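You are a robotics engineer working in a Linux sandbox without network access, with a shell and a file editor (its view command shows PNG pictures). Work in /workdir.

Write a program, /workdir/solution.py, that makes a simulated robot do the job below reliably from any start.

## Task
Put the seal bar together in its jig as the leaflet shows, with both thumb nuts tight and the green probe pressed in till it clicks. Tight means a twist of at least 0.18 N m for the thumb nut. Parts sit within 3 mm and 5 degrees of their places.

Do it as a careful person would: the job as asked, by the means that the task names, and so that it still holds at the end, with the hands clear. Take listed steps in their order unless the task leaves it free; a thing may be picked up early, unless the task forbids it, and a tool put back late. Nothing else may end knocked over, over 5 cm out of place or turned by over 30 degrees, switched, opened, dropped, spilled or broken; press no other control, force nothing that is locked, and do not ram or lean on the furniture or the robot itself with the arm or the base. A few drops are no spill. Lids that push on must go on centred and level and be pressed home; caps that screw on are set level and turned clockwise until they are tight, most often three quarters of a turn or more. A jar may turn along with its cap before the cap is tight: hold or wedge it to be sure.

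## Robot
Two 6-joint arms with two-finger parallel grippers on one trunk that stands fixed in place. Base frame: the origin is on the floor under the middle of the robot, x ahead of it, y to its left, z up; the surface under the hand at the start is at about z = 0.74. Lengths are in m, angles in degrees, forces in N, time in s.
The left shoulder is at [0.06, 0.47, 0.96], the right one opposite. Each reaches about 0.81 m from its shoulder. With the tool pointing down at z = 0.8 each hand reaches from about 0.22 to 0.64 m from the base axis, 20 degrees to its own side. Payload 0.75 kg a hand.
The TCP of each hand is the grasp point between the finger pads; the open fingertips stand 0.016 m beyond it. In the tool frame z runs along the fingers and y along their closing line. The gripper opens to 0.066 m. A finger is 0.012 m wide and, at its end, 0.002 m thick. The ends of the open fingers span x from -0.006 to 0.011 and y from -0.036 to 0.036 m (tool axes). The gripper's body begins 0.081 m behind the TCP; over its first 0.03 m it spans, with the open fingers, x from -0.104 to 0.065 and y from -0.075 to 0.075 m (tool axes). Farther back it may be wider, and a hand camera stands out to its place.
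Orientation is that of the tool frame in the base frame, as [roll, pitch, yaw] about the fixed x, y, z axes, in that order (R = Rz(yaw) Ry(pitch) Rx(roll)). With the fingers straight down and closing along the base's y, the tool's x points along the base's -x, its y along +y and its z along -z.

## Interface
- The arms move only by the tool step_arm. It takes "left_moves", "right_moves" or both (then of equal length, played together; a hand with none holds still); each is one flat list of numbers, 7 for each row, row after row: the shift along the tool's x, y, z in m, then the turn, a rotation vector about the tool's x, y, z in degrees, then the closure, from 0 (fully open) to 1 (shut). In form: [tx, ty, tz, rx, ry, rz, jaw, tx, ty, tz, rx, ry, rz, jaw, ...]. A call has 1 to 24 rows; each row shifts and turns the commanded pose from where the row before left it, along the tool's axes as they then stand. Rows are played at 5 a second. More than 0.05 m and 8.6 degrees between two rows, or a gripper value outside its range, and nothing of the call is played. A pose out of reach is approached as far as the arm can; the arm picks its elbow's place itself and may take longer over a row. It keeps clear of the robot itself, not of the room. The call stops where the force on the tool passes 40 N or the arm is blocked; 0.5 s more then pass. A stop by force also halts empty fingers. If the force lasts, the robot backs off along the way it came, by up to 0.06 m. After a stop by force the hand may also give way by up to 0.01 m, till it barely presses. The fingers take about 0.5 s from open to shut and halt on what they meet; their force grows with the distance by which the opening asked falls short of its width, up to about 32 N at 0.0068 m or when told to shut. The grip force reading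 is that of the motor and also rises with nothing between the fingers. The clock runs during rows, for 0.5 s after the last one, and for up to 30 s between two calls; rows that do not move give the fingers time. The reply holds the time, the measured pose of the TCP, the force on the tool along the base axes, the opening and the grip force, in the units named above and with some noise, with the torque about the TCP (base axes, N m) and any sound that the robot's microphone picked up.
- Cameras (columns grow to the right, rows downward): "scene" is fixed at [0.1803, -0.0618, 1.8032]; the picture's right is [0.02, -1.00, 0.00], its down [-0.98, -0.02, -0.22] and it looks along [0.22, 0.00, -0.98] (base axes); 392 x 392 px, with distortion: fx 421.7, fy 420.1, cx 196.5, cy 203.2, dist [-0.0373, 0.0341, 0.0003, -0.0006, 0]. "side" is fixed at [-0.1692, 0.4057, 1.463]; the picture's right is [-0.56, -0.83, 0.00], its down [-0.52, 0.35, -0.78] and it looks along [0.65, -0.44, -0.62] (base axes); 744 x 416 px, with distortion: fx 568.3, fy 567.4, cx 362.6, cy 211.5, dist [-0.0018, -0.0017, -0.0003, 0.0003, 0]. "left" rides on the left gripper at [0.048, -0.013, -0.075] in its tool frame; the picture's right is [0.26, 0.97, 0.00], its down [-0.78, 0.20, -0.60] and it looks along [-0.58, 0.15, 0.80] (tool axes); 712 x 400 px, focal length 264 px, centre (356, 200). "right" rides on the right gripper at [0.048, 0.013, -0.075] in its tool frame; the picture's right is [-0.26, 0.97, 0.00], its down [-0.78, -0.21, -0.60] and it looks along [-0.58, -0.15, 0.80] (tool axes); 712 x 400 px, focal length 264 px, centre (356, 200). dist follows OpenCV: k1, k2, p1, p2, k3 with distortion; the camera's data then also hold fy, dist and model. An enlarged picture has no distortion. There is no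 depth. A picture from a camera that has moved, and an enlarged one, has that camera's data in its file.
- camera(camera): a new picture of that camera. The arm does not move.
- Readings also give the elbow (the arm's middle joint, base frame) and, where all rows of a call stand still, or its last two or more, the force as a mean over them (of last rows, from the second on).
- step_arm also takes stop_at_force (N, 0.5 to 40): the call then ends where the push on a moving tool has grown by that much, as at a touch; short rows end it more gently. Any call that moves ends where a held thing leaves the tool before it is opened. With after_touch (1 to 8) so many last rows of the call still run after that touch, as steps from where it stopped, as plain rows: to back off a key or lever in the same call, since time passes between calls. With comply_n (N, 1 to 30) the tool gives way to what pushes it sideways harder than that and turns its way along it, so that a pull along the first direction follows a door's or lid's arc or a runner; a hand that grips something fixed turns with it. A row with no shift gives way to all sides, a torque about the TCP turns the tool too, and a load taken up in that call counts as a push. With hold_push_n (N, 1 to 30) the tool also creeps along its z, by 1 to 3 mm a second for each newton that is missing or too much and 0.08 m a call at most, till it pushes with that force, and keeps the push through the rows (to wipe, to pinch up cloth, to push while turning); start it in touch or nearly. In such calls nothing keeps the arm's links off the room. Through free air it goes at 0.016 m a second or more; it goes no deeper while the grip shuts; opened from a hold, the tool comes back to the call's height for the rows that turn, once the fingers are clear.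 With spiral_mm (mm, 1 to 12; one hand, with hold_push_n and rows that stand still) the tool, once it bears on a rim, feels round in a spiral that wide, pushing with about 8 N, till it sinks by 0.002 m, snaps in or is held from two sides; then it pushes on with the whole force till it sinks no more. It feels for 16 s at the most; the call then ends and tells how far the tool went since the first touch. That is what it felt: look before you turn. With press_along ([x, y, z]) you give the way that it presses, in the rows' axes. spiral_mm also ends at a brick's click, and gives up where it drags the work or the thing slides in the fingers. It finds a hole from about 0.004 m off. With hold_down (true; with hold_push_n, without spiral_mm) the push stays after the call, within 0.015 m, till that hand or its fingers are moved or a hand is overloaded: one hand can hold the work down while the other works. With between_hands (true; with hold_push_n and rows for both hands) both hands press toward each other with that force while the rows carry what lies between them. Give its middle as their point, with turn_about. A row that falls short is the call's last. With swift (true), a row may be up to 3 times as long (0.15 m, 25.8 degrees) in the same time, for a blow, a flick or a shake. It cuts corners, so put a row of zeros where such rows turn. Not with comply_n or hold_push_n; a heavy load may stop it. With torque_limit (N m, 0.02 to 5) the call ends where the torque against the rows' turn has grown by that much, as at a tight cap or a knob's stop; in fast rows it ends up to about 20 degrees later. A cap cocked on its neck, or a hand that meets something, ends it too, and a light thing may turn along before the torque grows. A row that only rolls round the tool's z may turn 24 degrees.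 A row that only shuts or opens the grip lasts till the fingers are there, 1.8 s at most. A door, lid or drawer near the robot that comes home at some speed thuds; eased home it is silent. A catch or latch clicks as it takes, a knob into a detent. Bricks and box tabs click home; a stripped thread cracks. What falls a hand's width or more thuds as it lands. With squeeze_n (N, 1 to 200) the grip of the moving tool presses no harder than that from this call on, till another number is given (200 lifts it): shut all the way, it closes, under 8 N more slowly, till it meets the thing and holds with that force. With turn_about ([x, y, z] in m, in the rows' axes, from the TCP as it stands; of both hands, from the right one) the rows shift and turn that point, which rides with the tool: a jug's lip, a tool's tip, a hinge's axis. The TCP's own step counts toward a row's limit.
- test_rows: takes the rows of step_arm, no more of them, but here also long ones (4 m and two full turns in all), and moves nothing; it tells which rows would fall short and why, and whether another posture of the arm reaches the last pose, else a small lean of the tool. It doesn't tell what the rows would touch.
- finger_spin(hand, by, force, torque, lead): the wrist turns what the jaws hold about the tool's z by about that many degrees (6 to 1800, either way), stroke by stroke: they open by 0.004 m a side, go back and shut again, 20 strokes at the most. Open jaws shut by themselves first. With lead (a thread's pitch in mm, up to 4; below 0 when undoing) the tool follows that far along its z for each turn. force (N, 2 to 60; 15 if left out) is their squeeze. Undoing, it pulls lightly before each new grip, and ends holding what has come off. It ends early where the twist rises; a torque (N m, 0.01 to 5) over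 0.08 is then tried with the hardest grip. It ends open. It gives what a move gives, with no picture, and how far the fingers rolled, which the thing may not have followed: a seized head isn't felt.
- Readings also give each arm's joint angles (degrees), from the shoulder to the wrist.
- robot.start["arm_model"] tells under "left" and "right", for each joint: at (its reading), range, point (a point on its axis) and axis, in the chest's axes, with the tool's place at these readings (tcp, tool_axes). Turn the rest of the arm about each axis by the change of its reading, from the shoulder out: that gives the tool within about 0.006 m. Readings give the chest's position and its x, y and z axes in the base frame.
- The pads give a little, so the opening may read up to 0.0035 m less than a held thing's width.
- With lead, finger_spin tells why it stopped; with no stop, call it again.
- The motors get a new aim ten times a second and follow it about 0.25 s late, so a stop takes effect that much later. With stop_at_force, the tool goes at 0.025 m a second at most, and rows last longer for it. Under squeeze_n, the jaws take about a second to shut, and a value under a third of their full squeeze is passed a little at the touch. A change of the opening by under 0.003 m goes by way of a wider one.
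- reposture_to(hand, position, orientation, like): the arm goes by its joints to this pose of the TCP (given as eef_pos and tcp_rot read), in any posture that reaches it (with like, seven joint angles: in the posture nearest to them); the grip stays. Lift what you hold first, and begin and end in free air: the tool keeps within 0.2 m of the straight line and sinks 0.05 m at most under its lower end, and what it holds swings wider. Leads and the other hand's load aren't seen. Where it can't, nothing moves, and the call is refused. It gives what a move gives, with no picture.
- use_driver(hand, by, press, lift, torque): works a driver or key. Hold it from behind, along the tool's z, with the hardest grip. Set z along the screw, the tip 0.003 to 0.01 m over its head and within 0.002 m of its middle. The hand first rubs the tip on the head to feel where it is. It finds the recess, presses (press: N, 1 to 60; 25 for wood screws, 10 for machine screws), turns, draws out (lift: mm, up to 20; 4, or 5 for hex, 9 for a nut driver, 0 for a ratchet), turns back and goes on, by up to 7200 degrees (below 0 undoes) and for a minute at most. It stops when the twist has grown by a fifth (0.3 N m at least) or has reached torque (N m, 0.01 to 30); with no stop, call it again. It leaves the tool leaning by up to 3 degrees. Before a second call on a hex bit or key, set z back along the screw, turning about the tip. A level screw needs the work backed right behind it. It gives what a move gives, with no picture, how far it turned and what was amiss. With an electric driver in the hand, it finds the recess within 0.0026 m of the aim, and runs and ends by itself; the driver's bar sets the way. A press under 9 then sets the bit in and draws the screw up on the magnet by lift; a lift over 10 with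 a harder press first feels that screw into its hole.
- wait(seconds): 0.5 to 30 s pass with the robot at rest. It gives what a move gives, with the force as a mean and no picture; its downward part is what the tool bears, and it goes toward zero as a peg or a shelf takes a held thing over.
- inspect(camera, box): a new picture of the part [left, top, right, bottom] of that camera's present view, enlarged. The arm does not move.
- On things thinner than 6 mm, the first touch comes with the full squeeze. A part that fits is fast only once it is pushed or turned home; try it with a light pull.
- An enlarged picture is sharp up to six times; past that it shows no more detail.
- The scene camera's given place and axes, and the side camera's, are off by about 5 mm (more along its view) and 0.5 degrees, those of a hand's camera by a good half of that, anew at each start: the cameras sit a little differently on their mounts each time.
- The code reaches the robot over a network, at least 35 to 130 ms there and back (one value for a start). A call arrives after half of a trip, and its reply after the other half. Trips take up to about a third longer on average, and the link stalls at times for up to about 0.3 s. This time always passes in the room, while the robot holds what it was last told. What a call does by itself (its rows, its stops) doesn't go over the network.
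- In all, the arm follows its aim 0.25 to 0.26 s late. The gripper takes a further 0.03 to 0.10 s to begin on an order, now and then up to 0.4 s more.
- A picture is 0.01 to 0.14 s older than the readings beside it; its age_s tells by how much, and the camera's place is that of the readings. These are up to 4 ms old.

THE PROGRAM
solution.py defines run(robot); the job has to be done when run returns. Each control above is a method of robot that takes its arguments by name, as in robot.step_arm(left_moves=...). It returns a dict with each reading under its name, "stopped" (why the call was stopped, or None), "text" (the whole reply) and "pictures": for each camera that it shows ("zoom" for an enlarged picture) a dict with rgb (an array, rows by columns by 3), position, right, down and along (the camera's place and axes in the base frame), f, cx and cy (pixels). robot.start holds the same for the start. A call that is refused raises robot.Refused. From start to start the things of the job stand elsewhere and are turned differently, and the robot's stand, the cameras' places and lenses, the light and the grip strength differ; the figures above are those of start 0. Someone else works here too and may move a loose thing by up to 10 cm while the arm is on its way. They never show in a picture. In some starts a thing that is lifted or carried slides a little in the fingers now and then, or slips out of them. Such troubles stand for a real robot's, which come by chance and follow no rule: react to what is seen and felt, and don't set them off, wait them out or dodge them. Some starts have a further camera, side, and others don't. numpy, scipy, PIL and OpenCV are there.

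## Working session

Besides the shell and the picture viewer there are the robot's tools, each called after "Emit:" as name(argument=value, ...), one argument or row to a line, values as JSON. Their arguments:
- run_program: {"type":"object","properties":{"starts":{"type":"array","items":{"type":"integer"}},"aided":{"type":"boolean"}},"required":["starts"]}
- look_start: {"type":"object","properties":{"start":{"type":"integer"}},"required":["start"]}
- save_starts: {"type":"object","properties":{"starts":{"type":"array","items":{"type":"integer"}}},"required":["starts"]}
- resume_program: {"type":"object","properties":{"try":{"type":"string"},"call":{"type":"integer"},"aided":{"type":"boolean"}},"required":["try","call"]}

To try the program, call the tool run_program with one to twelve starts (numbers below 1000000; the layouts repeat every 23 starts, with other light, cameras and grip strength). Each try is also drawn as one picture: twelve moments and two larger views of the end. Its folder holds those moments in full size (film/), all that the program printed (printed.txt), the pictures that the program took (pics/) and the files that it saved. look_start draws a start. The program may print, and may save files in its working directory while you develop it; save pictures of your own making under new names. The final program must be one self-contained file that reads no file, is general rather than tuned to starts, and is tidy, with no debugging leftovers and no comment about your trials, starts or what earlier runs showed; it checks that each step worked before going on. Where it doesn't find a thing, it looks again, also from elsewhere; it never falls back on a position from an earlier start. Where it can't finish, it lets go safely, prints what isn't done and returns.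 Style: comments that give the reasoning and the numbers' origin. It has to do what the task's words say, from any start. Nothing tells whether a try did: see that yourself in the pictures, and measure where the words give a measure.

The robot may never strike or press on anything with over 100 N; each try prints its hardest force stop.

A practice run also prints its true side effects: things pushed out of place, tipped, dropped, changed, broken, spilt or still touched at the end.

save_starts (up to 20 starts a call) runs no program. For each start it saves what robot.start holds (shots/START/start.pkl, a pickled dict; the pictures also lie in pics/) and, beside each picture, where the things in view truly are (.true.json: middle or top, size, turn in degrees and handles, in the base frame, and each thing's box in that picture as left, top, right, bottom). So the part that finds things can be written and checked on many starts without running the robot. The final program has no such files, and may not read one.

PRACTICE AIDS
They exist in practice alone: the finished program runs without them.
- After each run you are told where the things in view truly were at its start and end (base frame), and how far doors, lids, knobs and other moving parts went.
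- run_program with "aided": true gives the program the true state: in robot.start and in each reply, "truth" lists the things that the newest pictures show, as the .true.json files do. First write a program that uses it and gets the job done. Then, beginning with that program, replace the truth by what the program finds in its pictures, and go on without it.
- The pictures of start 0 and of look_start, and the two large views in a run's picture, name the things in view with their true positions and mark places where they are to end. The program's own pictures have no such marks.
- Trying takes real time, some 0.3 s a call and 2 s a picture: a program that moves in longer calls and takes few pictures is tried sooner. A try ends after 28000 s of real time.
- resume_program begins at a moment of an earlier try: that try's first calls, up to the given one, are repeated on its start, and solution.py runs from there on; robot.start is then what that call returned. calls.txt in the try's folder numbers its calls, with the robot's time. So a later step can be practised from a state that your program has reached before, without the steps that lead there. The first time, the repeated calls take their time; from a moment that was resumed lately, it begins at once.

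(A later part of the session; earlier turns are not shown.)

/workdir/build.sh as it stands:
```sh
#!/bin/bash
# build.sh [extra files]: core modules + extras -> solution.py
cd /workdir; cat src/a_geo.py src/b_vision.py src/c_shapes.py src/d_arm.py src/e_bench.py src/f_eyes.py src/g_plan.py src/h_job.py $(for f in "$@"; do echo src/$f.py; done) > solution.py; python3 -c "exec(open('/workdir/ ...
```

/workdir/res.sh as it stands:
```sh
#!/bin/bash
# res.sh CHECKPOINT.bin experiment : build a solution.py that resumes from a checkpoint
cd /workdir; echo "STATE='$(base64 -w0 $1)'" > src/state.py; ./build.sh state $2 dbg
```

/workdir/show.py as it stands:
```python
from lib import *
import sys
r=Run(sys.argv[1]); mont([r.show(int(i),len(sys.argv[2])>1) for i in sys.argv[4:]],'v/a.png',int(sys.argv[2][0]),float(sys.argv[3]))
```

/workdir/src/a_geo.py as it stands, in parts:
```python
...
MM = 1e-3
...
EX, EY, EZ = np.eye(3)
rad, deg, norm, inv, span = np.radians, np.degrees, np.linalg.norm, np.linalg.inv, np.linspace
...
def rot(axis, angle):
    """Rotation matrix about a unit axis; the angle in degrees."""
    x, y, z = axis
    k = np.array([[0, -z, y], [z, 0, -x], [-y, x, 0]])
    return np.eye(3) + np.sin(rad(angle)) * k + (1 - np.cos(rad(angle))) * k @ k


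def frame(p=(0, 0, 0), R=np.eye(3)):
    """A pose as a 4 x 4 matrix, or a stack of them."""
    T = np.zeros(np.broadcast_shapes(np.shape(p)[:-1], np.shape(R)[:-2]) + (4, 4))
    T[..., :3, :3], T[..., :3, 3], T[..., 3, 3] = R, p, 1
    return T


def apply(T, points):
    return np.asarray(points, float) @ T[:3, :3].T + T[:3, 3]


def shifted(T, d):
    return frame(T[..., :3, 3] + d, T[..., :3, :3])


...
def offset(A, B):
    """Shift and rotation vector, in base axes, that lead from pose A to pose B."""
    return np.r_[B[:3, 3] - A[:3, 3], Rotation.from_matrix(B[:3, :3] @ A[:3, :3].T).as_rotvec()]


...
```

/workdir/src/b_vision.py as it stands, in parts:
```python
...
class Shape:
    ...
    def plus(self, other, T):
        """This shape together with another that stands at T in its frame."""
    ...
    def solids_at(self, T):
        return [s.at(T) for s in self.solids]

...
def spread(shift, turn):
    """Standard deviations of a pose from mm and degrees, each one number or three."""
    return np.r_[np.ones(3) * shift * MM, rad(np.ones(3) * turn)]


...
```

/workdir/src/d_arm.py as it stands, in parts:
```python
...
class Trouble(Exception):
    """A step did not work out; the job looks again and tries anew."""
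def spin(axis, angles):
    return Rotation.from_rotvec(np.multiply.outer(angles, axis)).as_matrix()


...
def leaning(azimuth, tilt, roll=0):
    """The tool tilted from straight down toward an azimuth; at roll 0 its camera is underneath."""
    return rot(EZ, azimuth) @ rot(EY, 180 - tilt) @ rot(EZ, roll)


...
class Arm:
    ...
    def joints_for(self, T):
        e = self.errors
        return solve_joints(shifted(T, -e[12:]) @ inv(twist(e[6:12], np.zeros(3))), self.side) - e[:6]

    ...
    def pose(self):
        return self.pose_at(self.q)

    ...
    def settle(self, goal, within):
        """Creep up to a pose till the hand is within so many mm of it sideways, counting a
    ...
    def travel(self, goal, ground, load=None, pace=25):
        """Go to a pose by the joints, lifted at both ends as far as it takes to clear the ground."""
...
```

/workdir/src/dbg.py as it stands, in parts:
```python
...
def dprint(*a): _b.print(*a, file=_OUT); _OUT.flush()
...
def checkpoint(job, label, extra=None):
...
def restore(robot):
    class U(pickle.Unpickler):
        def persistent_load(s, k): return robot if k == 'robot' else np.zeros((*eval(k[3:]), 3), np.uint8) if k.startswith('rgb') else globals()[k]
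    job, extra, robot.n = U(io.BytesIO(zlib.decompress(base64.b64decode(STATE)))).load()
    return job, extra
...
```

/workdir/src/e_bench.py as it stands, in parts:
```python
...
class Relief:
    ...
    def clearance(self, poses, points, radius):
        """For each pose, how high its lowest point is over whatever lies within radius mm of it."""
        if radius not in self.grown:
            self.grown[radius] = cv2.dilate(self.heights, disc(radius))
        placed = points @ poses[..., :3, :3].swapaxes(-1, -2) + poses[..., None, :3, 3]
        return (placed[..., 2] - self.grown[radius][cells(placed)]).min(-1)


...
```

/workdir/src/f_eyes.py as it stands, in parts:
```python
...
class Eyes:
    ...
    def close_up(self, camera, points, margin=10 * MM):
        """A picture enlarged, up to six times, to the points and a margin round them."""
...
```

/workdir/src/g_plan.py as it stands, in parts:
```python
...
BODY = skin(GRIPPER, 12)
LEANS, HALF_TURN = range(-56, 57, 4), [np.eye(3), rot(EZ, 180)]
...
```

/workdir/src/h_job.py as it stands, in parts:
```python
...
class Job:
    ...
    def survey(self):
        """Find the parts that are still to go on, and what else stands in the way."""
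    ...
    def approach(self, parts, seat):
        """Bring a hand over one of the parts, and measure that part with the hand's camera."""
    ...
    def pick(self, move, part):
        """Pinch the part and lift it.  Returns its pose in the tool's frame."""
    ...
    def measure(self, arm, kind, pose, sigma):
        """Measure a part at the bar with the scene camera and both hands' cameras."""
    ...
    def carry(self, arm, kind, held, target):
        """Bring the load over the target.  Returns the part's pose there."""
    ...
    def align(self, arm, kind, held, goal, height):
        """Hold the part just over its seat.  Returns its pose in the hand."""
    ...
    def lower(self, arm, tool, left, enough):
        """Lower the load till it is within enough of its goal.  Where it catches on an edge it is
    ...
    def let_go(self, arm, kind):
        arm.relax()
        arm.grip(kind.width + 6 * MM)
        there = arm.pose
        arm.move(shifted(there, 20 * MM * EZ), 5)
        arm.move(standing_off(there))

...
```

```bash
cd /workdir && cat runs/018_start1/dbg.txt | cut -c1-260
```

```text
   lower [ 0.8 -0.5 14.4 -0.5 -0.2 -0.3] [1.4, -1.9, 2.1]
   lower [ 1.  -0.  13.9 -0.  -0.1  0.4] [-7.6, 8.0, 3.7]
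   lower [ 0.4 -1.  13.9  0.1 -0.3 -0.4] [6.2, -6.9, -4.1]
   lower [ 0.8 -0.9 13.8 -0.4 -0.3  0.1] [-4.2, 2.8, 4.7]
stroke 29 [[-48.  65.  37.  39.  66. -78.]
 [-27.  66.  36. -40.  66.  80.]] [[-0.7286 -0.309   0.6113  0.5772]
 [-0.2367  0.9511  0.1986  0.061 ]
 [-0.6428  0.     -0.766   0.8155]
 [ 0.      0.      0.      1.    ]]
shut 0 tcp-stud [-3.7 -1.4 20. ] hd 107.9 F [5.4, -6.8, 2.6] M [0.09, 0.1, -0.04] Mz_tool 0.11 gap 0.0269 32.8 lag [-0.1 -0.5  1.6  0.1 -0.7 -0.7]
   end None tcp-stud [ 3.1  5.3 26.9] hd -2.5 F [-10.4, 3.3, 3.4] M [0.0, -0.03, 0.13] Mz_tool -0.08 gap 0.027 32.7 lag [ 0.2  0.4  0.6  0.2 -0.1  0.9]
   TRUTH thumb nut [0.577, 0.066, 0.817] 153.0 15
shut 1 tcp-stud [-6.5 -3.3 21.5] hd 107.6 F [-4.8, 6.6, 2.0] M [0.18, 0.12, -0.08] Mz_tool 0.19 gap 0.0267 33.2 lag [-0.3 -0.   0.4  0.4 -0.3 -1.1]
   end None tcp-stud [ 0.2  6.  21.8] hd -2.9 F [-12.4, 7.2, 4.4] M [-0.1, -0.02, 0.15] Mz_tool -0.1 gap 0.0267 32.9 lag [ 0.3  0.7 -0.7  0.3  0.2  0.5]
   TRUTH thumb nut [0.575, 0.066, 0.809] 31.0 0
shut 2 tcp-stud [-5.7 -2.8 20.5] hd 108.0 F [7.9, -8.3, 2.7] M [0.19, 0.22, 0.07] Mz_tool 0.11 gap 0.0262 32.2 lag [-0.1 -0.2  0.3 -0.  -0.4 -0.7]
   end None tcp-stud [-0.1  5.4 20.8] hd -2.6 F [-12.9, 5.2, 1.5] M [-0.21, -0.01, 0.11] Mz_tool -0.07 gap 0.0262 32.8 lag [ 0.6  0.6 -0.8  0.2  0.3  0.8]
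   TRUTH thumb nut [0.575, 0.067, 0.809] -79.0 0
shut 3 tcp-stud [-5.4 -2.9 22.5] hd 108.0 F [-9.2, 11.3, 2.4] M [-0.15, -0.06, -0.09] Mz_tool -0.03 gap 0.0262 33.1 lag [-0.1  0.   0.3  0.3 -0.5 -0.3]
   end None tcp-stud [ 0.   5.  22.8] hd -3.3 F [-13.7, 6.8, 5.1] M [0.02, 0.02, 0.17] Mz_tool -0.14 gap 0.0262 33.7 lag [ 0.5  0.6 -0.2  0.3 -0.2  0.7]
   TRUTH thumb nut [0.574, 0.067, 0.809] 168.0 0
shut 4 tcp-stud [-4.4 -2.6 21.1] hd 108.2 F [1.8, -1.4, 1.6] M [-0.03, -0.05, -0.11] Mz_tool 0.06 gap 0.0268 32.6 lag [-0.2 -0.2  0.5  0.  -0.4 -0.5]
   end None tcp-stud [-0.1  4.3 21.6] hd -3.0 F [-5.1, 1.2, 2.5] M [0.02, 0.26, 0.18] Mz_tool -0.3 gap 0.0268 32.8 lag [ 0.6  0.5 -0.3  0.4  0.3  0.9]
   TRUTH thumb nut [0.574, 0.067, 0.808] 57.0 0
shut 5 tcp-stud [-5.8 -2.9 20.4] hd 107.8 F [-7.9, 9.6, 0.7] M [-0.12, 0.04, -0.04] Mz_tool -0.04 gap 0.0262 32.9 lag [-0.2 -0.2  0.7  0.5 -0.6 -0.7]
   end None tcp-stud [ 0.   5.5 20.5] hd -3.8 F [-15.0, 6.1, 3.0] M [-0.01, -0.25, 0.11] Mz_tool 0.07 gap 0.0262 33.1 lag [ 0.5 -0.1  0.5 -0.1 -0.6  0.9]
   TRUTH thumb nut [0.574, 0.067, 0.808] -53.0 0
shut 6 tcp-stud [-4.6 -2.8 21.9] hd 107.9 F [4.9, -4.7, 2.8] M [0.13, 0.24, -0.08] Mz_tool 0.19 gap 0.0262 33.1 lag [-0.2 -0.2  0.7  0.4 -0.5 -1. ]
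   end None tcp-stud [-0.2  4.1 22.2] hd -2.8 F [-11.8, 3.8, 2.8] M [-0.03, 0.15, 0.17] Mz_tool -0.23 gap 0.0262 32.8 lag [ 0.6  0.7 -0.8  0.3  0.5  0.7]
   TRUTH thumb nut [0.574, 0.067, 0.808] -167.0 0
shut 7 tcp-stud [-5.5 -2.7 21.8] hd 108.4 F [-8.7, 10.2, 2.2] M [-0.08, 0.0, -0.11] Mz_tool 0.03 gap 0.0268 33.2 lag [-0.1 -0.3  0.9  0.2 -0.9 -0.5]
   end None tcp-stud [ 0.2  4.9 22.3] hd -3.2 F [-12.1, 5.0, 2.6] M [-0.1, -0.01, 0.12] Mz_tool -0.08 gap 0.0269 32.9 lag [ 0.5  0.6 -0.4  0.1  0.1  0.7]
   TRUTH thumb nut [0.574, 0.067, 0.807] 80.0 0
shut 8 tcp-stud [-5.7 -3.  21. ] hd 107.4 F [-5.3, 6.0, 2.0] M [0.13, 0.05, -0.09] Mz_tool 0.16 gap 0.0267 33.6 lag [-0.2  0.2 -0.2  0.2  0.  -0.7]
   end None tcp-stud [ 0.2  5.  21.4] hd -3.5 F [-13.7, 6.2, 2.5] M [-0.15, -0.11, 0.16] Mz_tool -0.05 gap 0.0267 32.9 lag [ 0.5  0.4 -0.3 -0.2 -0.1  0.7]
   TRUTH thumb nut [0.574, 0.066, 0.807] -34.0 0
shut 9 tcp-stud [-4.8 -2.6 22.5] hd 108.5 F [-8.1, 9.6, 1.5] M [-0.03, -0.06, -0.02] Mz_tool -0.02 gap 0.0268 33.3 lag [-0.2 -0.1  0.6  0.1 -0.8 -0.3]
   end None tcp-stud [-0.1  3.9 22.5] hd -4.0 F [-15.8, 7.3, 4.3] M [-0.11, -0.06, 0.17] Mz_tool -0.09 gap 0.0265 32.9 lag [ 0.5  0.4  0.1 -0.3 -0.5  1.1]
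   TRUTH thumb nut [0.574, 0.066, 0.807] -147.0 0
shut 10 tcp-stud [-4.3 -2.6 20.8] hd 108.1 F [-7.2, 8.6, 2.4] M [0.2, 0.05, -0.1] Mz_tool 0.21 gap 0.0263 32.5 lag [-0.3 -0.3  1.   0.4 -1.  -0.9]
   end None tcp-stud [-0.1  4.2 21. ] hd -3.3 F [-6.1, 1.3, 1.1] M [-0.18, 0.09, 0.09] Mz_tool -0.12 gap 0.0263 33.0 lag [ 0.4 -0.   0.4  0.3 -0.5  0.7]
   TRUTH thumb nut [0.574, 0.067, 0.806] 102.0 0
shut 11 tcp-stud [-5.9 -3.  22. ] hd 108.4 F [-4.6, 6.0, 2.1] M [-0.12, -0.01, 0.05] Mz_tool -0.11 gap 0.0264 33.5 lag [-0.2 -0.3  0.9  0.2 -1.1 -0.3]
   end None tcp-stud [ 0.1  5.5 22.2] hd -3.6 F [-14.8, 6.3, 3.1] M [-0.14, -0.07, 0.12] Mz_tool -0.04 gap 0.0264 32.9 lag [ 0.5  0.6 -0.4 -0.1 -0.2  0.8]
   TRUTH thumb nut [0.574, 0.067, 0.806] -13.0 0
shut 12 tcp-stud [-5.8 -3.  21.3] hd 107.5 F [-4.3, 6.2, 2.4] M [0.13, 0.03, -0.06] Mz_tool 0.13 gap 0.0266 32.7 lag [-0.2  0.2  0.1  0.4 -0.4 -0.8]
   end None tcp-stud [ 0.2  5.2 21.4] hd -3.7 F [-14.3, 6.3, 2.7] M [0.09, -0.23, 0.14] Mz_tool 0.03 gap 0.0266 33.0 lag [ 0.4  0.6 -0.5  0.  -0.2  0.3]
   TRUTH thumb nut [0.574, 0.066, 0.806] -126.0 0
shut 13 tcp-stud [-4.5 -2.4 20.6] hd 108.0 F [-7.3, 10.9, 1.9] M [-0.07, 0.07, -0.13] Mz_tool 0.07 gap 0.0265 32.9 lag [-0.3  0.1  0.   0.2 -0.3 -0.4]
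   end None tcp-stud [-0.1  4.1 21.2] hd -3.7 F [-12.7, 5.3, 1.2] M [-0.14, 0.0, 0.14] Mz_tool -0.1 gap 0.0265 32.8 lag [ 0.5  0.2  0.2 -0.2 -0.3  0.9]
   TRUTH thumb nut [0.574, 0.067, 0.805] 123.0 0
shut 14 tcp-stud [-5.6 -2.8 22.7] hd 108.1 F [-9.6, 10.4, 2.0] M [-0.15, -0.09, -0.09] Mz_tool -0.04 gap 0.0261 33.1 lag [-0.2  0.2  0.1  0.1 -0.6 -0.4]
   end None tcp-stud [-0.   4.9 22.9] hd -3.7 F [-13.0, 5.3, 3.1] M [-0.28, 0.04, 0.18] Mz_tool -0.15 gap 0.0261 33.2 lag [ 0.4  0.8 -0.7  0.2 -0.   0.6]
   TRUTH thumb nut [0.574, 0.067, 0.805] 11.0 0
shut 15 tcp-stud [-5.1 -2.8 21.4] hd 108.2 F [-7.1, 10.1, 1.5] M [-0.3, -0.09, -0.17] Mz_tool -0.07 gap 0.0263 33.3 lag [-0.2  0.1  0.3  0.1 -0.5 -0.3]
   end None tcp-stud [-0.1  5.  21.6] hd -3.7 F [-12.9, 5.4, 2.6] M [-0.2, -0.03, 0.15] Mz_tool -0.09 gap 0.0262 33.3 lag [ 0.4  0.8 -0.8  0.3  0.1  0.4]
   TRUTH thumb nut [0.574, 0.066, 0.805] -106.0 0
shut 16 tcp-stud [-4.5 -2.6 21.2] hd 107.8 F [-5.3, 6.3, 1.9] M [0.21, 0.04, -0.03] Mz_tool 0.16 gap 0.0265 32.9 lag [-0.4  0.1  0.4  0.4 -0.4 -1. ]
   end None tcp-stud [-0.   3.9 21.4] hd -3.1 F [-13.2, 4.8, 1.4] M [-0.16, -0.01, 0.14] Mz_tool -0.1 gap 0.0265 32.2 lag [ 0.4  0.7 -0.6  0.2  0.2  0.6]
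   TRUTH thumb nut [0.574, 0.067, 0.804] 139.0 0
shut 17 tcp-stud [-5.1 -2.7 20.9] hd 108.0 F [-2.4, 3.5, 2.1] M [0.05, 0.18, -0.08] Mz_tool 0.13 gap 0.0266 33.2 lag [-0.3  0.1  0.3  0.2 -0.5 -0.7]
   end None tcp-stud [-0.   4.6 21.2] hd -3.3 F [-13.9, 6.6, 3.0] M [0.03, -0.06, 0.15] Mz_tool -0.08 gap 0.0266 33.0 lag [ 0.4  0.5 -0.2 -0.1 -0.1  0.8]
   TRUTH thumb nut [0.574, 0.067, 0.804] 28.0 0
shut 18 tcp-stud [-4.9 -2.6 22.1] hd 108.4 F [-9.2, 11.5, 2.3] M [-0.23, -0.15, -0.12] Mz_tool -0.08 gap 0.0264 32.8 lag [-0.3 -0.   0.6  0.2 -0.8 -0.5]
   end None tcp-stud [ 0.2  4.5 22.5] hd -3.4 F [-13.6, 6.0, 3.6] M [-0.08, 0.13, 0.11] Mz_tool -0.16 gap 0.0263 32.6 lag [ 0.3  0.5 -0.1  0.2 -0.2  0.7]
   TRUTH thumb nut [0.574, 0.067, 0.804] -82.0 0
shut 19 tcp-stud [-4.9 -2.8 21.4] hd 108.0 F [5.7, -7.7, 2.8] M [0.29, 0.19, 0.05] Mz_tool 0.18 gap 0.0262 33.1 lag [-0.4 -0.1  0.8  0.1 -0.7 -0.7]
   end None tcp-stud [ 0.1  4.8 21.8] hd -3.0 F [-13.0, 5.6, 2.2] M [-0.19, -0.01, 0.15] Mz_tool -0.1 gap 0.0261 32.7 lag [ 0.4  0.5 -0.3  0.3 -0.1  0.6]
   TRUTH thumb nut [0.574, 0.067, 0.804] 165.0 0
shut 20 tcp-stud [-4.1 -2.4 19.4] hd 107.7 F [9.1, -9.3, 2.5] M [0.22, 0.14, 0.06] Mz_tool 0.12 gap 0.0265 32.6 lag [-0.4 -0.2  0.4 -0.1 -0.2 -0.6]
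   STOP left stopped in row 8 (left hand): the torque grew by the amount asked; the commanded pose is now the measured one
   REPLY 993.4 ['stopped in row 8 (left hand): the torque grew by the amount asked; the commanded pose is now the measured one']
   end stopped in row 8 (left hand): the torque grew by the amount asked; the commanded pose is now the measured one tcp-stud [-3.1  7.9 19.8] hd 18.3 F [6.8, -2.3, 2.2] M [0.04, 0.19, -0.48] Mz_tool 0.26 gap 0.0262 33.1 lag [0. 0. 0. 0. 0. 0.]
   TRUTH thumb nut [0.574, 0.067, 0.803] 96.0 0
CHECKPOINT tight 521 clock 993.4
   more tcp-stud [-4.   7.5 20. ] hd 21.2 F [12.9, -6.7, -6.4] M [-0.05, 0.24, -0.41] Mz_tool 0.16 gap 0.0261 33.1 lag [-0.1 -1.3  0.1 -0.3  0.1  0.4]
   TRUTH thumb nut [0.574, 0.067, 0.803] 96.0 0
   more tcp-stud [-3.4  8.5 20.2] hd 18.3 F [-10.1, 4.4, 1.1] M [-0.2, -0.05, 0.52] Mz_tool -0.41 gap 0.0263 33.2 lag [ 0.3  0.9 -1.5  0.3  0.9  1.2]
   TRUTH thumb nut [0.574, 0.067, 0.803] 96.0 0
   more tcp-stud [-2.6  8.8 20.1] hd 14.4 F [-10.0, 4.4, 1.3] M [-0.01, -0.04, 0.62] Mz_tool -0.45 gap 0.0263 33.3 lag [ 0.2  0.9 -1.3  0.   0.7  1.6]
   TRUTH thumb nut [0.575, 0.067, 0.803] 94.0 0
   more tcp-stud [-0.8  8.2 20.2] hd 10.4 F [-11.6, 5.6, 1.6] M [-0.02, -0.04, 0.58] Mz_tool -0.42 gap 0.0266 32.8 lag [ 0.2  0.5 -0.4 -0.2  0.1  2. ]
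   TRUTH thumb nut [0.575, 0.066, 0.803] 93.0 0
   more tcp-stud [-0.3  7.6 20.5] hd 6.3 F [-11.5, 5.5, 1.6] M [0.06, -0.05, 0.5] Mz_tool -0.35 gap 0.0267 32.9 lag [ 0.2  0.7 -1.   0.   0.6  1.5]
   TRUTH thumb nut [0.575, 0.066, 0.803] 93.0 0
   more tcp-stud [ 0.2  7.4 20.5] hd 2.6 F [-12.3, 4.7, 1.7] M [-0.07, 0.07, 0.42] Mz_tool -0.37 gap 0.0269 33.0 lag [ 0.2  0.9 -1.4  0.2  0.8  1.6]
   TRUTH thumb nut [0.575, 0.066, 0.803] 92.0 0
   more tcp-stud [ 1.1  6.5 20.4] hd -2.2 F [-6.1, 3.0, 1.8] M [0.07, 0.17, 0.25] Mz_tool -0.3 gap 0.0269 32.7 lag [ 0.3  0.4 -0.3 -0.  -0.   1.4]
   TRUTH thumb nut [0.575, 0.066, 0.803] 92.0 0
   TRUTH thumb nut [0.575, 0.066, 0.803] 92.0 0
```

```bash
cd /workdir
cat > src/x8.py <<'EOF'

def tell(job, arm, label, stud):
    r = arm.reply
    dprint(label, 'tcp-stud', ((arm.pose[:3, 3] - stud) * 1e3).round(1), 'F', r[arm.name + '_contact_force'], 'M', r[arm.name + '_moment'], 'gap', arm.gap, 'lag', deg(arm.aim - arm.q).round(1))
def truth(robot, near):
    r = robot.camera(camera='scene')
    for t in r['truth']:
        if 'centre' in t and 'probe' in t['name']: dprint('   TRUTH', t)

def run(robot):
    job, x = restore(robot)
    kind, seat = job.to_do[-1]
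    target = job.bar @ seat; stud = target[:3, 3]
    job.survey()
    move, part = job.approach([p for p in job.loose if p.kind is kind], target)
    arm = move.arm
    dprint('MOVE', kind.name, arm.name, round(move.mark), 'direct' if move.target is target else move.target[:3, 3], deg(arm.joints_for(move.pick)).round(), inv(part.pose) @ move.pick)
    held = job.pick(move, part)
    goal = job.carry(arm, kind, held, move.target)
    height = target[2, 3] + kind.above - goal[2, 3]
    held = job.align(arm, kind, held, goal, height)
    tool = goal @ inv(held)
    checkpoint(job, kind.name + '_over', dict(arm=arm.name, tool=tool, held=held, height=height))
    truth(robot, stud)
    job.lower(arm, tool, height, 12 * MM)
    tell(job, arm, 'lowered', stud)
    truth(robot, stud)
    fit = job.measure(arm, kind, arm.pose @ held, spread(1.5, 1.5))
    dprint('   probe', (offset(target, fit.pose) * [1e3, 1e3, 1e3, 57, 57, 57]).round(1))
    checkpoint(job, kind.name + '_in', dict(arm=arm.name, tool=tool, held=held, height=height))
    left = arm.pose[2, 3] - tool[2, 3]
    for k in range(1, 14):
        arm.move(shifted(tool, (left - 2 * k * MM) * EZ), 3, free=False)
        tell(job, arm, 'press %d' % k, stud)
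        truth(robot, stud)
        if 'click' in arm.reply['text'] or arm.reply[arm.name + '_contact_force'][2] > 30: break
    job.let_go(arm, kind)
    fit = job.measure(arm, kind, target, spread(3, 2))
    dprint('   probe', (offset(target, fit.pose) * [1e3, 1e3, 1e3, 57, 57, 57]).round(1))
    truth(robot, stud)
EOF
./res.sh runs/016_start1/cp_todo3_322.bin x8
```

```text
(no output)
```

Emit:
resume_program(
  try="016_start1",
  call=322,
  aided=true,
)

```text
start 1: the program ran to its end; ended at 670 s after 177 calls; force stops 0; side effects: none; picture: runs/019_start1/film.png
truly, at the start (base frame, m): cartridge heater middle [0.569, 0.29, 0.76], turned -90.0 degrees; cartridge heater middle [0.623, 0.29, 0.76], turned -90.0 degrees; heater clamp middle [0.443, 0.107, 0.748], turned 111.0 degrees; insulating plate middle [0.441, -0.333, 0.754], turned -106.0 degrees; thumb nut middle [0.411, -0.133, 0.749], turned -170.0 degrees; thumb nut middle [0.563, -0.249, 0.749], turned -174.0 degrees; temperature probe middle [0.492, -0.113, 0.749], turned -143.0 degrees; seal bar middle [0.575, 0.0, 0.778], turned -90.0 degrees
truly, at the end (base frame, m): cartridge heater middle [0.592, 0.0, 0.768], turned -90.0 degrees; cartridge heater middle [0.56, -0.001, 0.768], turned -90.0 degrees; heater clamp middle [0.576, 0.015, 0.776], turned 90.0 degrees; insulating plate middle [0.576, 0.015, 0.789], turned -90.0 degrees; thumb nut middle [0.411, -0.133, 0.749], turned -170.0 degrees; thumb nut middle [0.563, -0.249, 0.749], turned -174.0 degrees; temperature probe middle [0.575, 0.015, 0.802], turned 124.0 degrees; seal bar middle [0.575, 0.001, 0.778], turned -90.0 degrees; leaflet middle [0.783, 0.015, 0.873], turned -96.0 degrees
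```

```bash
cd /workdir && cat runs/019_start1/dbg.txt | cut -c1-220
```

```text
   fit RACK [('scene', 0), ('scene', 1), ('scene', 2), ('scene', 3)] 155 0.82 moved [ 0.  -1.8 -0. ] [-0.  -0.   0.4] sd [0.1 0.1 0.1 0.1 0.1 0.1]
   fit NUT [('scene', 4)] 82 0.74 moved [-0.2 -0.3 -0. ] [ 0. -0.  0.] sd [0.1 0.1 0.1 0.1 0.1 3. ]
   fit NUT [('scene', 5)] 76 0.7 moved [-0.2 -1.7 -0. ] [ 0. -0.  0.] sd [0.1 0.1 0.1 0.1 0.1 3. ]
   fit PROBE [('scene', 6)] 137 0.66 moved [ 0.3 -1.3 -0. ] [0.  0.  1.4] sd [0.1 0.1 0.1 0.1 0.1 0.1]
   fit PROBE [('right', 7)] 150 0.74 moved [-0.1  1.6  1.2] [ 0.2  0.2 -0. ] sd [0.2 0.3 0.3 0.5 0.6 0.1]
MOVE probe right 31 direct [ 50.  63.  48. -25.  77. 112.] [[-0.      1.      0.     -0.    ]
 [ 0.9135  0.     -0.4067  0.0065]
 [-0.4067 -0.     -0.9135  0.0102]
 [ 0.      0.      0.      1.    ]]
   at pick [ 1.8  0.6  2.8  0.3 -0.1 -0.2]
   gap 0.0165 held [-1.3894  0.4788 12.7248]
   fit PROBE [('right', 8)] 53 0.67 moved [ 1.9  0.4 -2. ] [-0.4  1.8 -0.3] sd [0.2 0.3 0.5 1.3 0.3 0.7]
   place mark [17.0007] raised 0.0
   fit BAR [('left', 9), ('left', 10)] 610 0.64 moved [ 1.3 -0.1 -0.7] [-0.1  0.1  0.1] sd [0.2 0.3 0.2 0.1 0.  0. ]
   fit BAR [('right', 12)] 24 0.73 moved [ 0.7  0.8 -0.3] [ 0.  -0.1  0.1] sd [0.4 0.8 0.9 0.3 0.3 0.3]
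   fit PROBE [('left', 10), ('scene', 11)] 229 0.83 moved [ 1.1  1.5 -2.8] [-0.2  1.5 -0. ] sd [0.  0.  0.1 0.2 0.2 1.5]
   part vs goal [ 1.3  0.7 39.2 -0.7  1.4  0. ]
   fit BAR [('left', 13), ('left', 14)] 618 0.66 moved [ 1.1 -0.2 -0.8] [-0.1  0.1  0.1] sd [0.2 0.3 0.2 0.1 0.  0. ]
   fit BAR [('right', 16)] 24 0.62 moved [ 0.8  0.7 -0.3] [ 0.  -0.1  0.1] sd [0.4 0.8 0.9 0.3 0.3 0.3]
   fit PROBE [('left', 14), ('scene', 15)] 206 0.75 moved [ 0.3 -0.3 -0.2] [0.2 0.3 0. ] sd [0.1 0.1 0.1 0.1 0.1 1.5]
   part vs goal [ 0.8  0.2 37.4  0.6  0.1  0. ]
CHECKPOINT probe_over 364 clock 525.3
   TRUTH {'name': 'temperature probe', 'centre': [0.576, 0.015, 0.831], 'size': [0.018, 0.018, 0.066], 'yaw': 123.0, 'tilt': 1, 'foot_top_z': [0.799, 0.864]}
   lower [-0.2  0.7 32.  -0.  -0.2  0.3] [-0.6, -1.4, 1.4]
   lower [ 0.3 -0.1 29.6  0.1  0.2 -0.3] [-5.2, -5.8, 3.3]
   lower [-0.4 -0.  26.2  0.2 -0.   0. ] [1.8, 0.8, 1.6]
   lower [-0.2  0.  23.6 -0.2 -0.1  0.2] [-4.9, -6.1, 3.9]
   lower [ 0.4 -0.4 22.6  0.2 -0.2 -0.3] [-6.4, -6.7, 6.3]
   lower [ 0.6 -0.3 22.2  0.2 -0.2 -0.2] [-4.7, -5.8, 6.0]
   lower [ 0.4 -0.2 18.4 -0.1 -0.3  0. ] [-4.5, -4.7, 6.0]
   lower [ 0.9 -0.1 14.9 -0.   0.1 -0.2] [-7.6, -9.8, 5.8]
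   lower [ 1.  -0.2 14.3  0.3 -0.2 -0.2] [-2.4, -2.3, 5.2]
   lower [ 1.  -0.2 13.9  0.1 -0.2 -0.1] [-3.5, -5.2, 5.2]
   lower [ 1.2 -0.1 13.6  0.2 -0.1 -0. ] [-4.9, -5.7, 8.7]
   CAUGHT 13.642273852849772
   lower [ 1.2  0.1 16.4  0.1 -0.2 -0.2] [-8.4, -8.8, 7.2]
   lower [ 1.1 -0.1 15.3  0.3 -0.2  0. ] [0.1, -1.1, 4.1]
   lower [ 0.9  0.3 15.2 -0.1 -0.6  0.1] [-0.4, -3.2, 4.4]
   lower [ 1.4  0.1 14.9  0.1 -0.2 -0.2] [-1.9, -3.0, 4.3]
   lower [ 1.2 -0.1 14.4  0.3 -0.3 -0.2] [1.7, -1.0, 4.4]
   CAUGHT 14.406594649705063
   lower [ 0.9 -0.1 17.2 -0.2 -0.3  0.1] [-3.2, -4.8, 5.8]
   lower [ 0.8 -0.3 15.6  0.2 -0.2 -0.2] [-3.5, -8.3, 5.6]
   lower [ 1.  -0.4 14.8  0.1 -0.1 -0.2] [0.1, -3.3, 5.2]
   lower [ 1.  -0.5 14.2  0.2 -0.2 -0.2] [1.6, -2.3, 6.9]
   lower [ 1.  -0.3 13.9  0.  -0.2  0. ] [-2.6, -7.5, 7.4]
   lower [ 1.1 -0.4 13.2  0.  -0.2 -0.1] [-1.2, -7.0, 7.2]
   lower [ 1.1 -0.2 12.7 -0.2 -0.2  0.1] [-1.8, -7.0, 10.6]
   CAUGHT 12.715371912606743
   lower [ 0.9  1.6 13.9  0.  -0.4 -0.1] [-6.7, -9.1, 8.0]
   CAUGHT 13.917961444087856
   lower [ 0.5  0.8 13.8 -0.4 -0.6  0.2] [-8.0, -10.4, 9.6]
   CAUGHT 13.82485569954206
   lower [-0.3  0.9 14.6 -0.4 -0.6  0.3] [-8.0, -11.3, 6.6]
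   lower [ 0.8  0.5 14.4  0.3 -0.1 -0.2] [-9.4, -11.2, 7.2]
   lower [ 0.7  0.8 14.1 -0.  -0.4  0.1] [-1.0, -3.3, 7.0]
   lower [ 0.7  0.6 13.4  0.2 -0.1 -0. ] [1.8, -1.6, 5.0]
   lower [ 0.4  0.7 13.2  0.  -0.4  0.2] [2.0, -1.9, 5.1]
   lower [ 0.6  0.7 13.3  0.  -0.2  0. ] [-4.3, -6.6, 7.3]
   lower [ 0.7  0.6 12.5  0.1 -0.5 -0. ] [-1.8, -2.7, 8.9]
   CAUGHT 12.495060115617518
   lower [-0.4  0.9 13.7 -0.2 -0.4  0.1] [-3.8, -3.7, 6.8]
   lower [ 0.5  0.9 13.4  0.1 -0.5  0.3] [-5.0, -4.5, 8.5]
   CAUGHT 13.393317671875128
lowered tcp-stud [-9.9 -3.7 20.2] F [-5.0, -4.5, 8.5] M [-0.21, 0.14, -0.09] gap 0.0165 lag [-0.1  0.8  0.1 -0.5 -0.3  0.9]
   TRUTH {'name': 'temperature probe', 'centre': [0.576, 0.015, 0.807], 'size': [0.018, 0.018, 0.066], 'yaw': 124.0, 'tilt': 1, 'foot_top_z': [0.774, 0.841]}
   fit BAR [('left', 17), ('left', 18)] 538 0.62 moved [ 1.1  0.4 -1. ] [-0.   0.1  0.1] sd [0.2 0.4 0.2 0.1 0.  0.1]
   fit BAR [('right', 20)] 53 0.65 moved [ 0.3  1.7 -0.5] [0.1 0.1 0. ] sd [0.2 0.5 0.2 0.2 0.2 0.2]
   fit PROBE [('left', 18), ('scene', 19)] 135 0.61 moved [-0.1 -0.6  0.1] [-1.2  0.9 -0. ] sd [0.1 0.1 0.1 0.2 0.2 1.5]
   probe [  1.    0.1  13.6  -1.2  -0.3 -69.4]
CHECKPOINT probe_in 464 clock 630.7
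press 1 tcp-stud [-10.5  -4.   20.3] F [5.0, 2.1, -0.9] M [0.18, -0.27, 0.05] gap 0.0165 lag [ 1.1 -0.7  0.8 -1.2 -0.1  1.2]
   TRUTH {'name': 'temperature probe', 'centre': [0.576, 0.015, 0.807], 'size': [0.018, 0.018, 0.066], 'yaw': 123.0, 'tilt': 1, 'foot_top_z': [0.774, 0.84]}
press 2 tcp-stud [-10.5  -3.7  20. ] F [-2.5, -3.7, 7.3] M [-0.32, 0.15, -0.09] gap 0.0165 lag [ 0.6  0.8  0.6 -0.9 -0.2  1.3]
   TRUTH {'name': 'temperature probe', 'centre': [0.576, 0.015, 0.807], 'size': [0.018, 0.018, 0.066], 'yaw': 123.0, 'tilt': 1, 'foot_top_z': [0.774, 0.84]}
press 3 tcp-stud [-9.2 -2.9 19.8] F [-7.6, -10.3, 10.0] M [-0.21, 0.17, 0.0] gap 0.0165 lag [ 0.5  0.7  0.1 -0.6 -0.3  1.1]
   TRUTH {'name': 'temperature probe', 'centre': [0.576, 0.015, 0.807], 'size': [0.018, 0.018, 0.066], 'yaw': 124.0, 'tilt': 2, 'foot_top_z': [0.774, 0.84]}
press 4 tcp-stud [-9.2 -2.9 19.6] F [-1.5, -3.2, 9.5] M [-0.29, 0.09, -0.01] gap 0.0165 lag [ 0.5  0.9  0.9 -0.3 -0.4  0.9]
   TRUTH {'name': 'temperature probe', 'centre': [0.576, 0.015, 0.807], 'size': [0.018, 0.018, 0.066], 'yaw': 124.0, 'tilt': 2, 'foot_top_z': [0.774, 0.84]}
press 5 tcp-stud [-8.8 -3.1 19.1] F [-3.6, -7.2, 9.3] M [0.02, -0.21, -0.08] gap 0.0165 lag [ 0.6  1.1  1.  -0.9 -0.3  1. ]
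   TRUTH {'name': 'temperature probe', 'centre': [0.577, 0.015, 0.806], 'size': [0.018, 0.018, 0.066], 'yaw': 124.0, 'tilt': 3, 'foot_top_z': [0.773, 0.84]}
press 6 tcp-stud [-8.6 -2.7 18.8] F [-3.8, -4.9, 11.6] M [-0.2, 0.09, 0.04] gap 0.0165 lag [ 0.6  1.2  0.8 -0.1 -0.4  0.7]
   TRUTH {'name': 'temperature probe', 'centre': [0.577, 0.015, 0.806], 'size': [0.018, 0.018, 0.066], 'yaw': 124.0, 'tilt': 3, 'foot_top_z': [0.773, 0.84]}
press 7 tcp-stud [-7.9 -2.4 18.6] F [-4.2, -5.8, 12.3] M [-0.31, -0.02, -0.17] gap 0.0165 lag [ 0.6  1.2  0.5 -0.  -0.6  0.5]
   TRUTH {'name': 'temperature probe', 'centre': [0.577, 0.016, 0.806], 'size': [0.018, 0.018, 0.066], 'yaw': 125.0, 'tilt': 4, 'foot_top_z': [0.773, 0.839]}
press 8 tcp-stud [-7.5 -2.3 18.4] F [-7.8, -10.2, 11.9] M [-0.26, -0.12, -0.2] gap 0.0165 lag [ 0.6  1.4  0.6 -0.4 -0.6  0.9]
   TRUTH {'name': 'temperature probe', 'centre': [0.577, 0.016, 0.806], 'size': [0.018, 0.018, 0.066], 'yaw': 125.0, 'tilt': 4, 'foot_top_z': [0.772, 0.839]}
press 9 tcp-stud [-7.  -2.6 17.8] F [-2.9, -4.4, 11.5] M [-0.17, -0.18, -0.15] gap 0.0165 lag [ 0.7  1.6  0.9  0.  -0.4  0.6]
   TRUTH {'name': 'temperature probe', 'centre': [0.578, 0.016, 0.805], 'size': [0.018, 0.018, 0.066], 'yaw': 125.0, 'tilt': 5, 'foot_top_z': [0.772, 0.839]}
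press 10 tcp-stud [-7.  -2.  16.4] F [-5.2, -7.5, 12.6] M [-0.18, -0.07, -0.11] gap 0.0165 lag [ 0.6  1.4  0.6  0.1 -0.8  0.5]
   TRUTH {'name': 'temperature probe', 'centre': [0.578, 0.016, 0.804], 'size': [0.018, 0.018, 0.066], 'yaw': 125.0, 'tilt': 5, 'foot_top_z': [0.771, 0.838]}
press 11 tcp-stud [-7.1 -2.4 14.7] F [0.7, -2.1, 11.5] M [-0.18, -0.05, -0.02] gap 0.0165 lag [ 0.6  1.5  0.8  0.9 -0.8 -0. ]
   TRUTH {'name': 'temperature probe', 'centre': [0.578, 0.016, 0.802], 'size': [0.018, 0.018, 0.066], 'yaw': 125.0, 'tilt': 5, 'foot_top_z': [0.769, 0.836]}
press 12 tcp-stud [-6.7 -2.2 14. ] F [-3.5, -6.3, 11.7] M [-0.19, -0.2, -0.15] gap 0.0165 lag [ 0.7  1.7  0.4  0.  -0.5  0.6]
   TRUTH {'name': 'temperature probe', 'centre': [0.578, 0.016, 0.802], 'size': [0.018, 0.018, 0.066], 'yaw': 125.0, 'tilt': 5, 'foot_top_z': [0.768, 0.835]}
press 13 tcp-stud [-6.  -1.5 13.3] F [-6.7, -9.7, 13.8] M [-0.2, -0.3, -0.2] gap 0.0165 lag [ 0.6  1.6  0.7 -0.1 -0.6  0.9]
   TRUTH {'name': 'temperature probe', 'centre': [0.578, 0.016, 0.801], 'size': [0.018, 0.018, 0.066], 'yaw': 125.0, 'tilt': 7, 'foot_top_z': [0.768, 0.835]}
   fit BAR [('left', 21), ('left', 22)] 740 0.67 moved [-0.2  0.8  0.5] [-0.1  0.5 -0.1] sd [0.2 0.4 0.2 0.1 0.  0.1]
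   fit BAR [('right', 24)] 95 0.57 moved [0.3 1.8 0.3] [0.2 0.4 0. ] sd [0.2 0.7 0.3 0.2 0.1 0.2]
   fit PROBE [('left', 22), ('scene', 23), ('right', 24)] 163 0.53 moved [-1.3  0.5  7.9] [-1.1 -2.  -0. ] sd [0.1 0.  0.1 0.2 0.2 2. ]
   probe [-1.3  0.5  7.9 -1.1 -2.  -0. ]
   TRUTH {'name': 'temperature probe', 'centre': [0.575, 0.015, 0.802], 'size': [0.018, 0.018, 0.066], 'yaw': 124.0, 'tilt': 1, 'foot_top_z': [0.769, 0.835]}
```

```bash
cd /workdir && python3 show.py 019_start1 2 0.8 8 14 18 20 22 24
```

```text
(no output)
```

View /workdir/v/a.png

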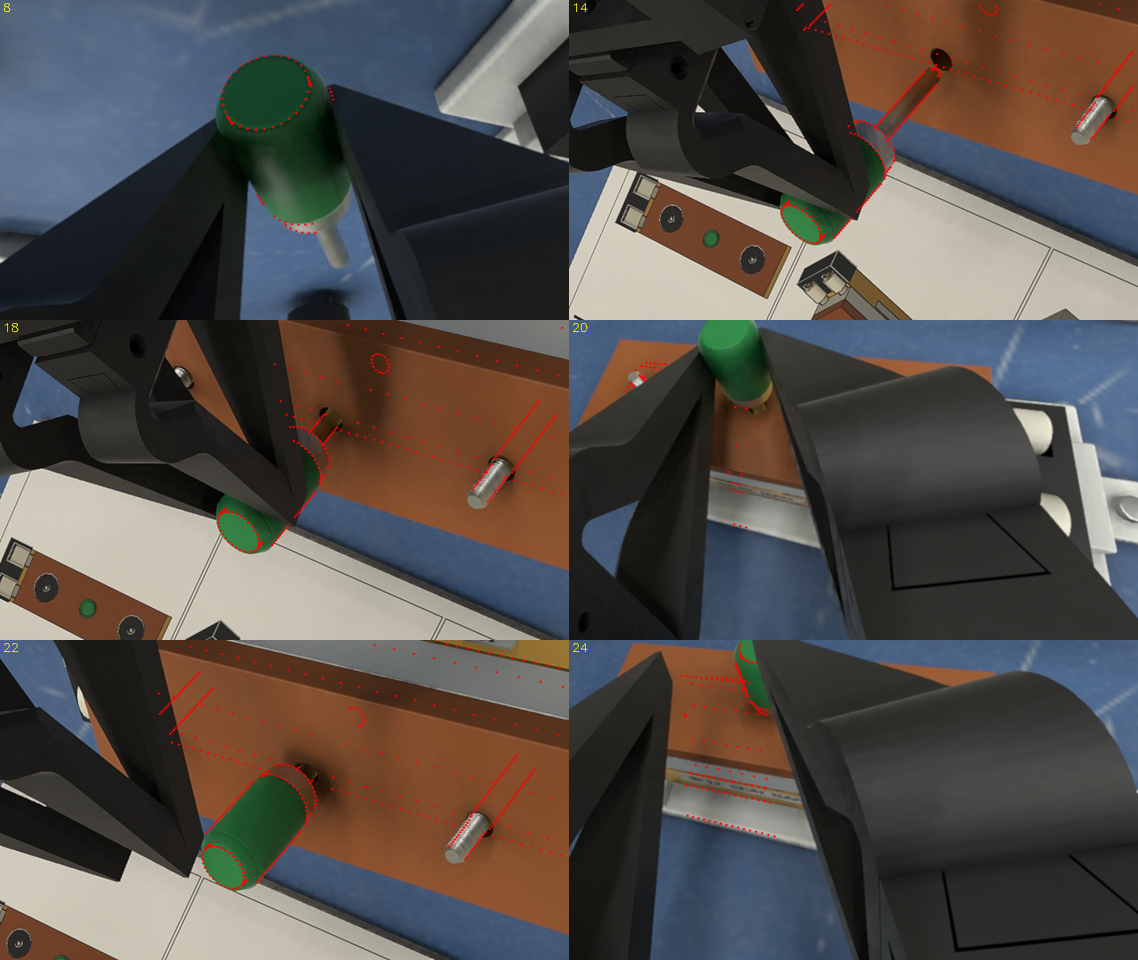

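```bash
cd /workdir
cat >> src/g_plan.py <<'EOF'


def plan_press(arms, point, ground):
    """The arm and the most upright pose that put the lower corner of the shut fingertips on a point."""
    presses = []
    for arm in arms:
        tools = frame(point, spin(EZ, rad(np.arange(0, 360, 10)))) @ np.array(
            [frame(R=R) @ frame(-np.array([4 * np.sign(R[2, 0]) * (abs(R[2, 0]) > 0.1), 0, 16]) * MM)
             for R in (rot(EX, lean) @ leaning(90, 0) for lean in LEANS)])[:, None]
        tools = tools.reshape(-1, 4, 4)
        room = np.minimum(*(arm.room(arm.joints_for(shifted(tools, up * EZ))) for up in (-0.02, 0.03)))
        marks = np.minimum(room, 10) + 40 * -tools[:, 2, 2] + np.clip(ground.clearance(tools, BODY, 12) / MM, 0, 40) / 8
        presses += [(mark, arm, tool) for mark, tool in zip(marks[room > 0], tools[room > 0])]
    if not presses:
        raise Trouble("no hand can press it")
    return max(presses, key=lambda press: press[0])[1:]
EOF
cat > src/x8.py <<'EOF'

def tell(job, arm, label, stud):
    r = arm.reply
    dprint(label, 'tcp-stud', ((arm.pose[:3, 3] - stud) * 1e3).round(1), 'F', r[arm.name + '_contact_force'], 'M', r[arm.name + '_moment'], 'gap', arm.gap, 'lag', deg(arm.aim - arm.q).round(1))
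def truth(robot, near):
    r = robot.camera(camera='left')
    for t in r['truth']:
        if 'centre' in t and 'probe' in t['name']: dprint('   TRUTH', t['centre'], t['tilt'], t['foot_top_z'])

def run(robot):
    job, x = restore(robot)
    arm = job.eyes.arms[x['arm']]; tool, held = x['tool'], x['held']
    kind, seat = job.to_do[-1]
    target = job.bar @ seat; stud = target[:3, 3]
    job.let_go(arm, kind)
    truth(robot, stud)
    fit = job.measure(arm, kind, shifted(target, 10 * MM * EZ), spread(3, 2))
    dprint('   probe', (offset(target, fit.pose) * [1e3, 1e3, 1e3, 57, 57, 57]).round(1))
    ground = job.ground().plus(kind.shape.solids_at(fit.pose))
    top = apply(fit.pose, [0, 0.014, 0])
    arm, tool = plan_press([arm], top, ground)
    dprint('press', deg(arm.joints_for(tool)).round(), tool, top)
    arm.opening = 0.0
    arm.travel(shifted(tool, 25 * MM * EZ), ground)
    arm.settle(shifted(tool, 4 * MM * EZ), 1)
    job.eyes.close_up('left', apply(fit.pose, kind.skin), 0.02)
    for k in range(-1, 22):
        arm.move(shifted(tool, -k * MM * EZ), 3, free=False)
        tell(job, arm, 'press %d' % k, tool[:3, 3])
        truth(robot, stud)
        if 'click' in arm.reply['text']: dprint(arm.reply)
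        if arm.reply[arm.name + '_contact_force'][2] > 30: break
    job.eyes.close_up('left', apply(fit.pose, kind.skin), 0.02)
    arm.move(shifted(tool, 20 * MM * EZ))
    fit = job.measure(arm, kind, target, spread(3, 2))
    dprint('   probe', (offset(target, fit.pose) * [1e3, 1e3, 1e3, 57, 57, 57]).round(1))
    truth(robot, stud)
EOF
./res.sh runs/019_start1/cp_probe_in_464.bin x8
```

```text
(no output)
```

Emit:
resume_program(
  try="019_start1",
  call=464,
  aided=true,
)

```text
start 1: the program ran to its end; ended at 716 s after 71 calls; force stops 0; side effects: none; picture: runs/020_start1/film.png
truly, at the start (base frame, m): cartridge heater middle [0.569, 0.29, 0.76], turned -90.0 degrees; cartridge heater middle [0.623, 0.29, 0.76], turned -90.0 degrees; heater clamp middle [0.443, 0.107, 0.748], turned 111.0 degrees; insulating plate middle [0.441, -0.333, 0.754], turned -106.0 degrees; thumb nut middle [0.411, -0.133, 0.749], turned -170.0 degrees; thumb nut middle [0.563, -0.249, 0.749], turned -174.0 degrees; temperature probe middle [0.492, -0.113, 0.749], turned -143.0 degrees; seal bar middle [0.575, 0.0, 0.778], turned -90.0 degrees
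truly, at the end (base frame, m): cartridge heater middle [0.591, 0.0, 0.768], turned -90.0 degrees; cartridge heater middle [0.559, -0.001, 0.768], turned -90.0 degrees; heater clamp middle [0.576, 0.014, 0.776], turned 90.0 degrees; insulating plate middle [0.576, 0.015, 0.789], turned -90.0 degrees; thumb nut middle [0.411, -0.133, 0.749], turned -170.0 degrees; thumb nut middle [0.563, -0.249, 0.749], turned -174.0 degrees; temperature probe middle [0.575, 0.014, 0.804], turned 118.0 degrees; seal bar middle [0.575, 0.0, 0.778], turned -90.0 degrees; leaflet middle [0.783, 0.015, 0.873], turned -96.0 degrees
```

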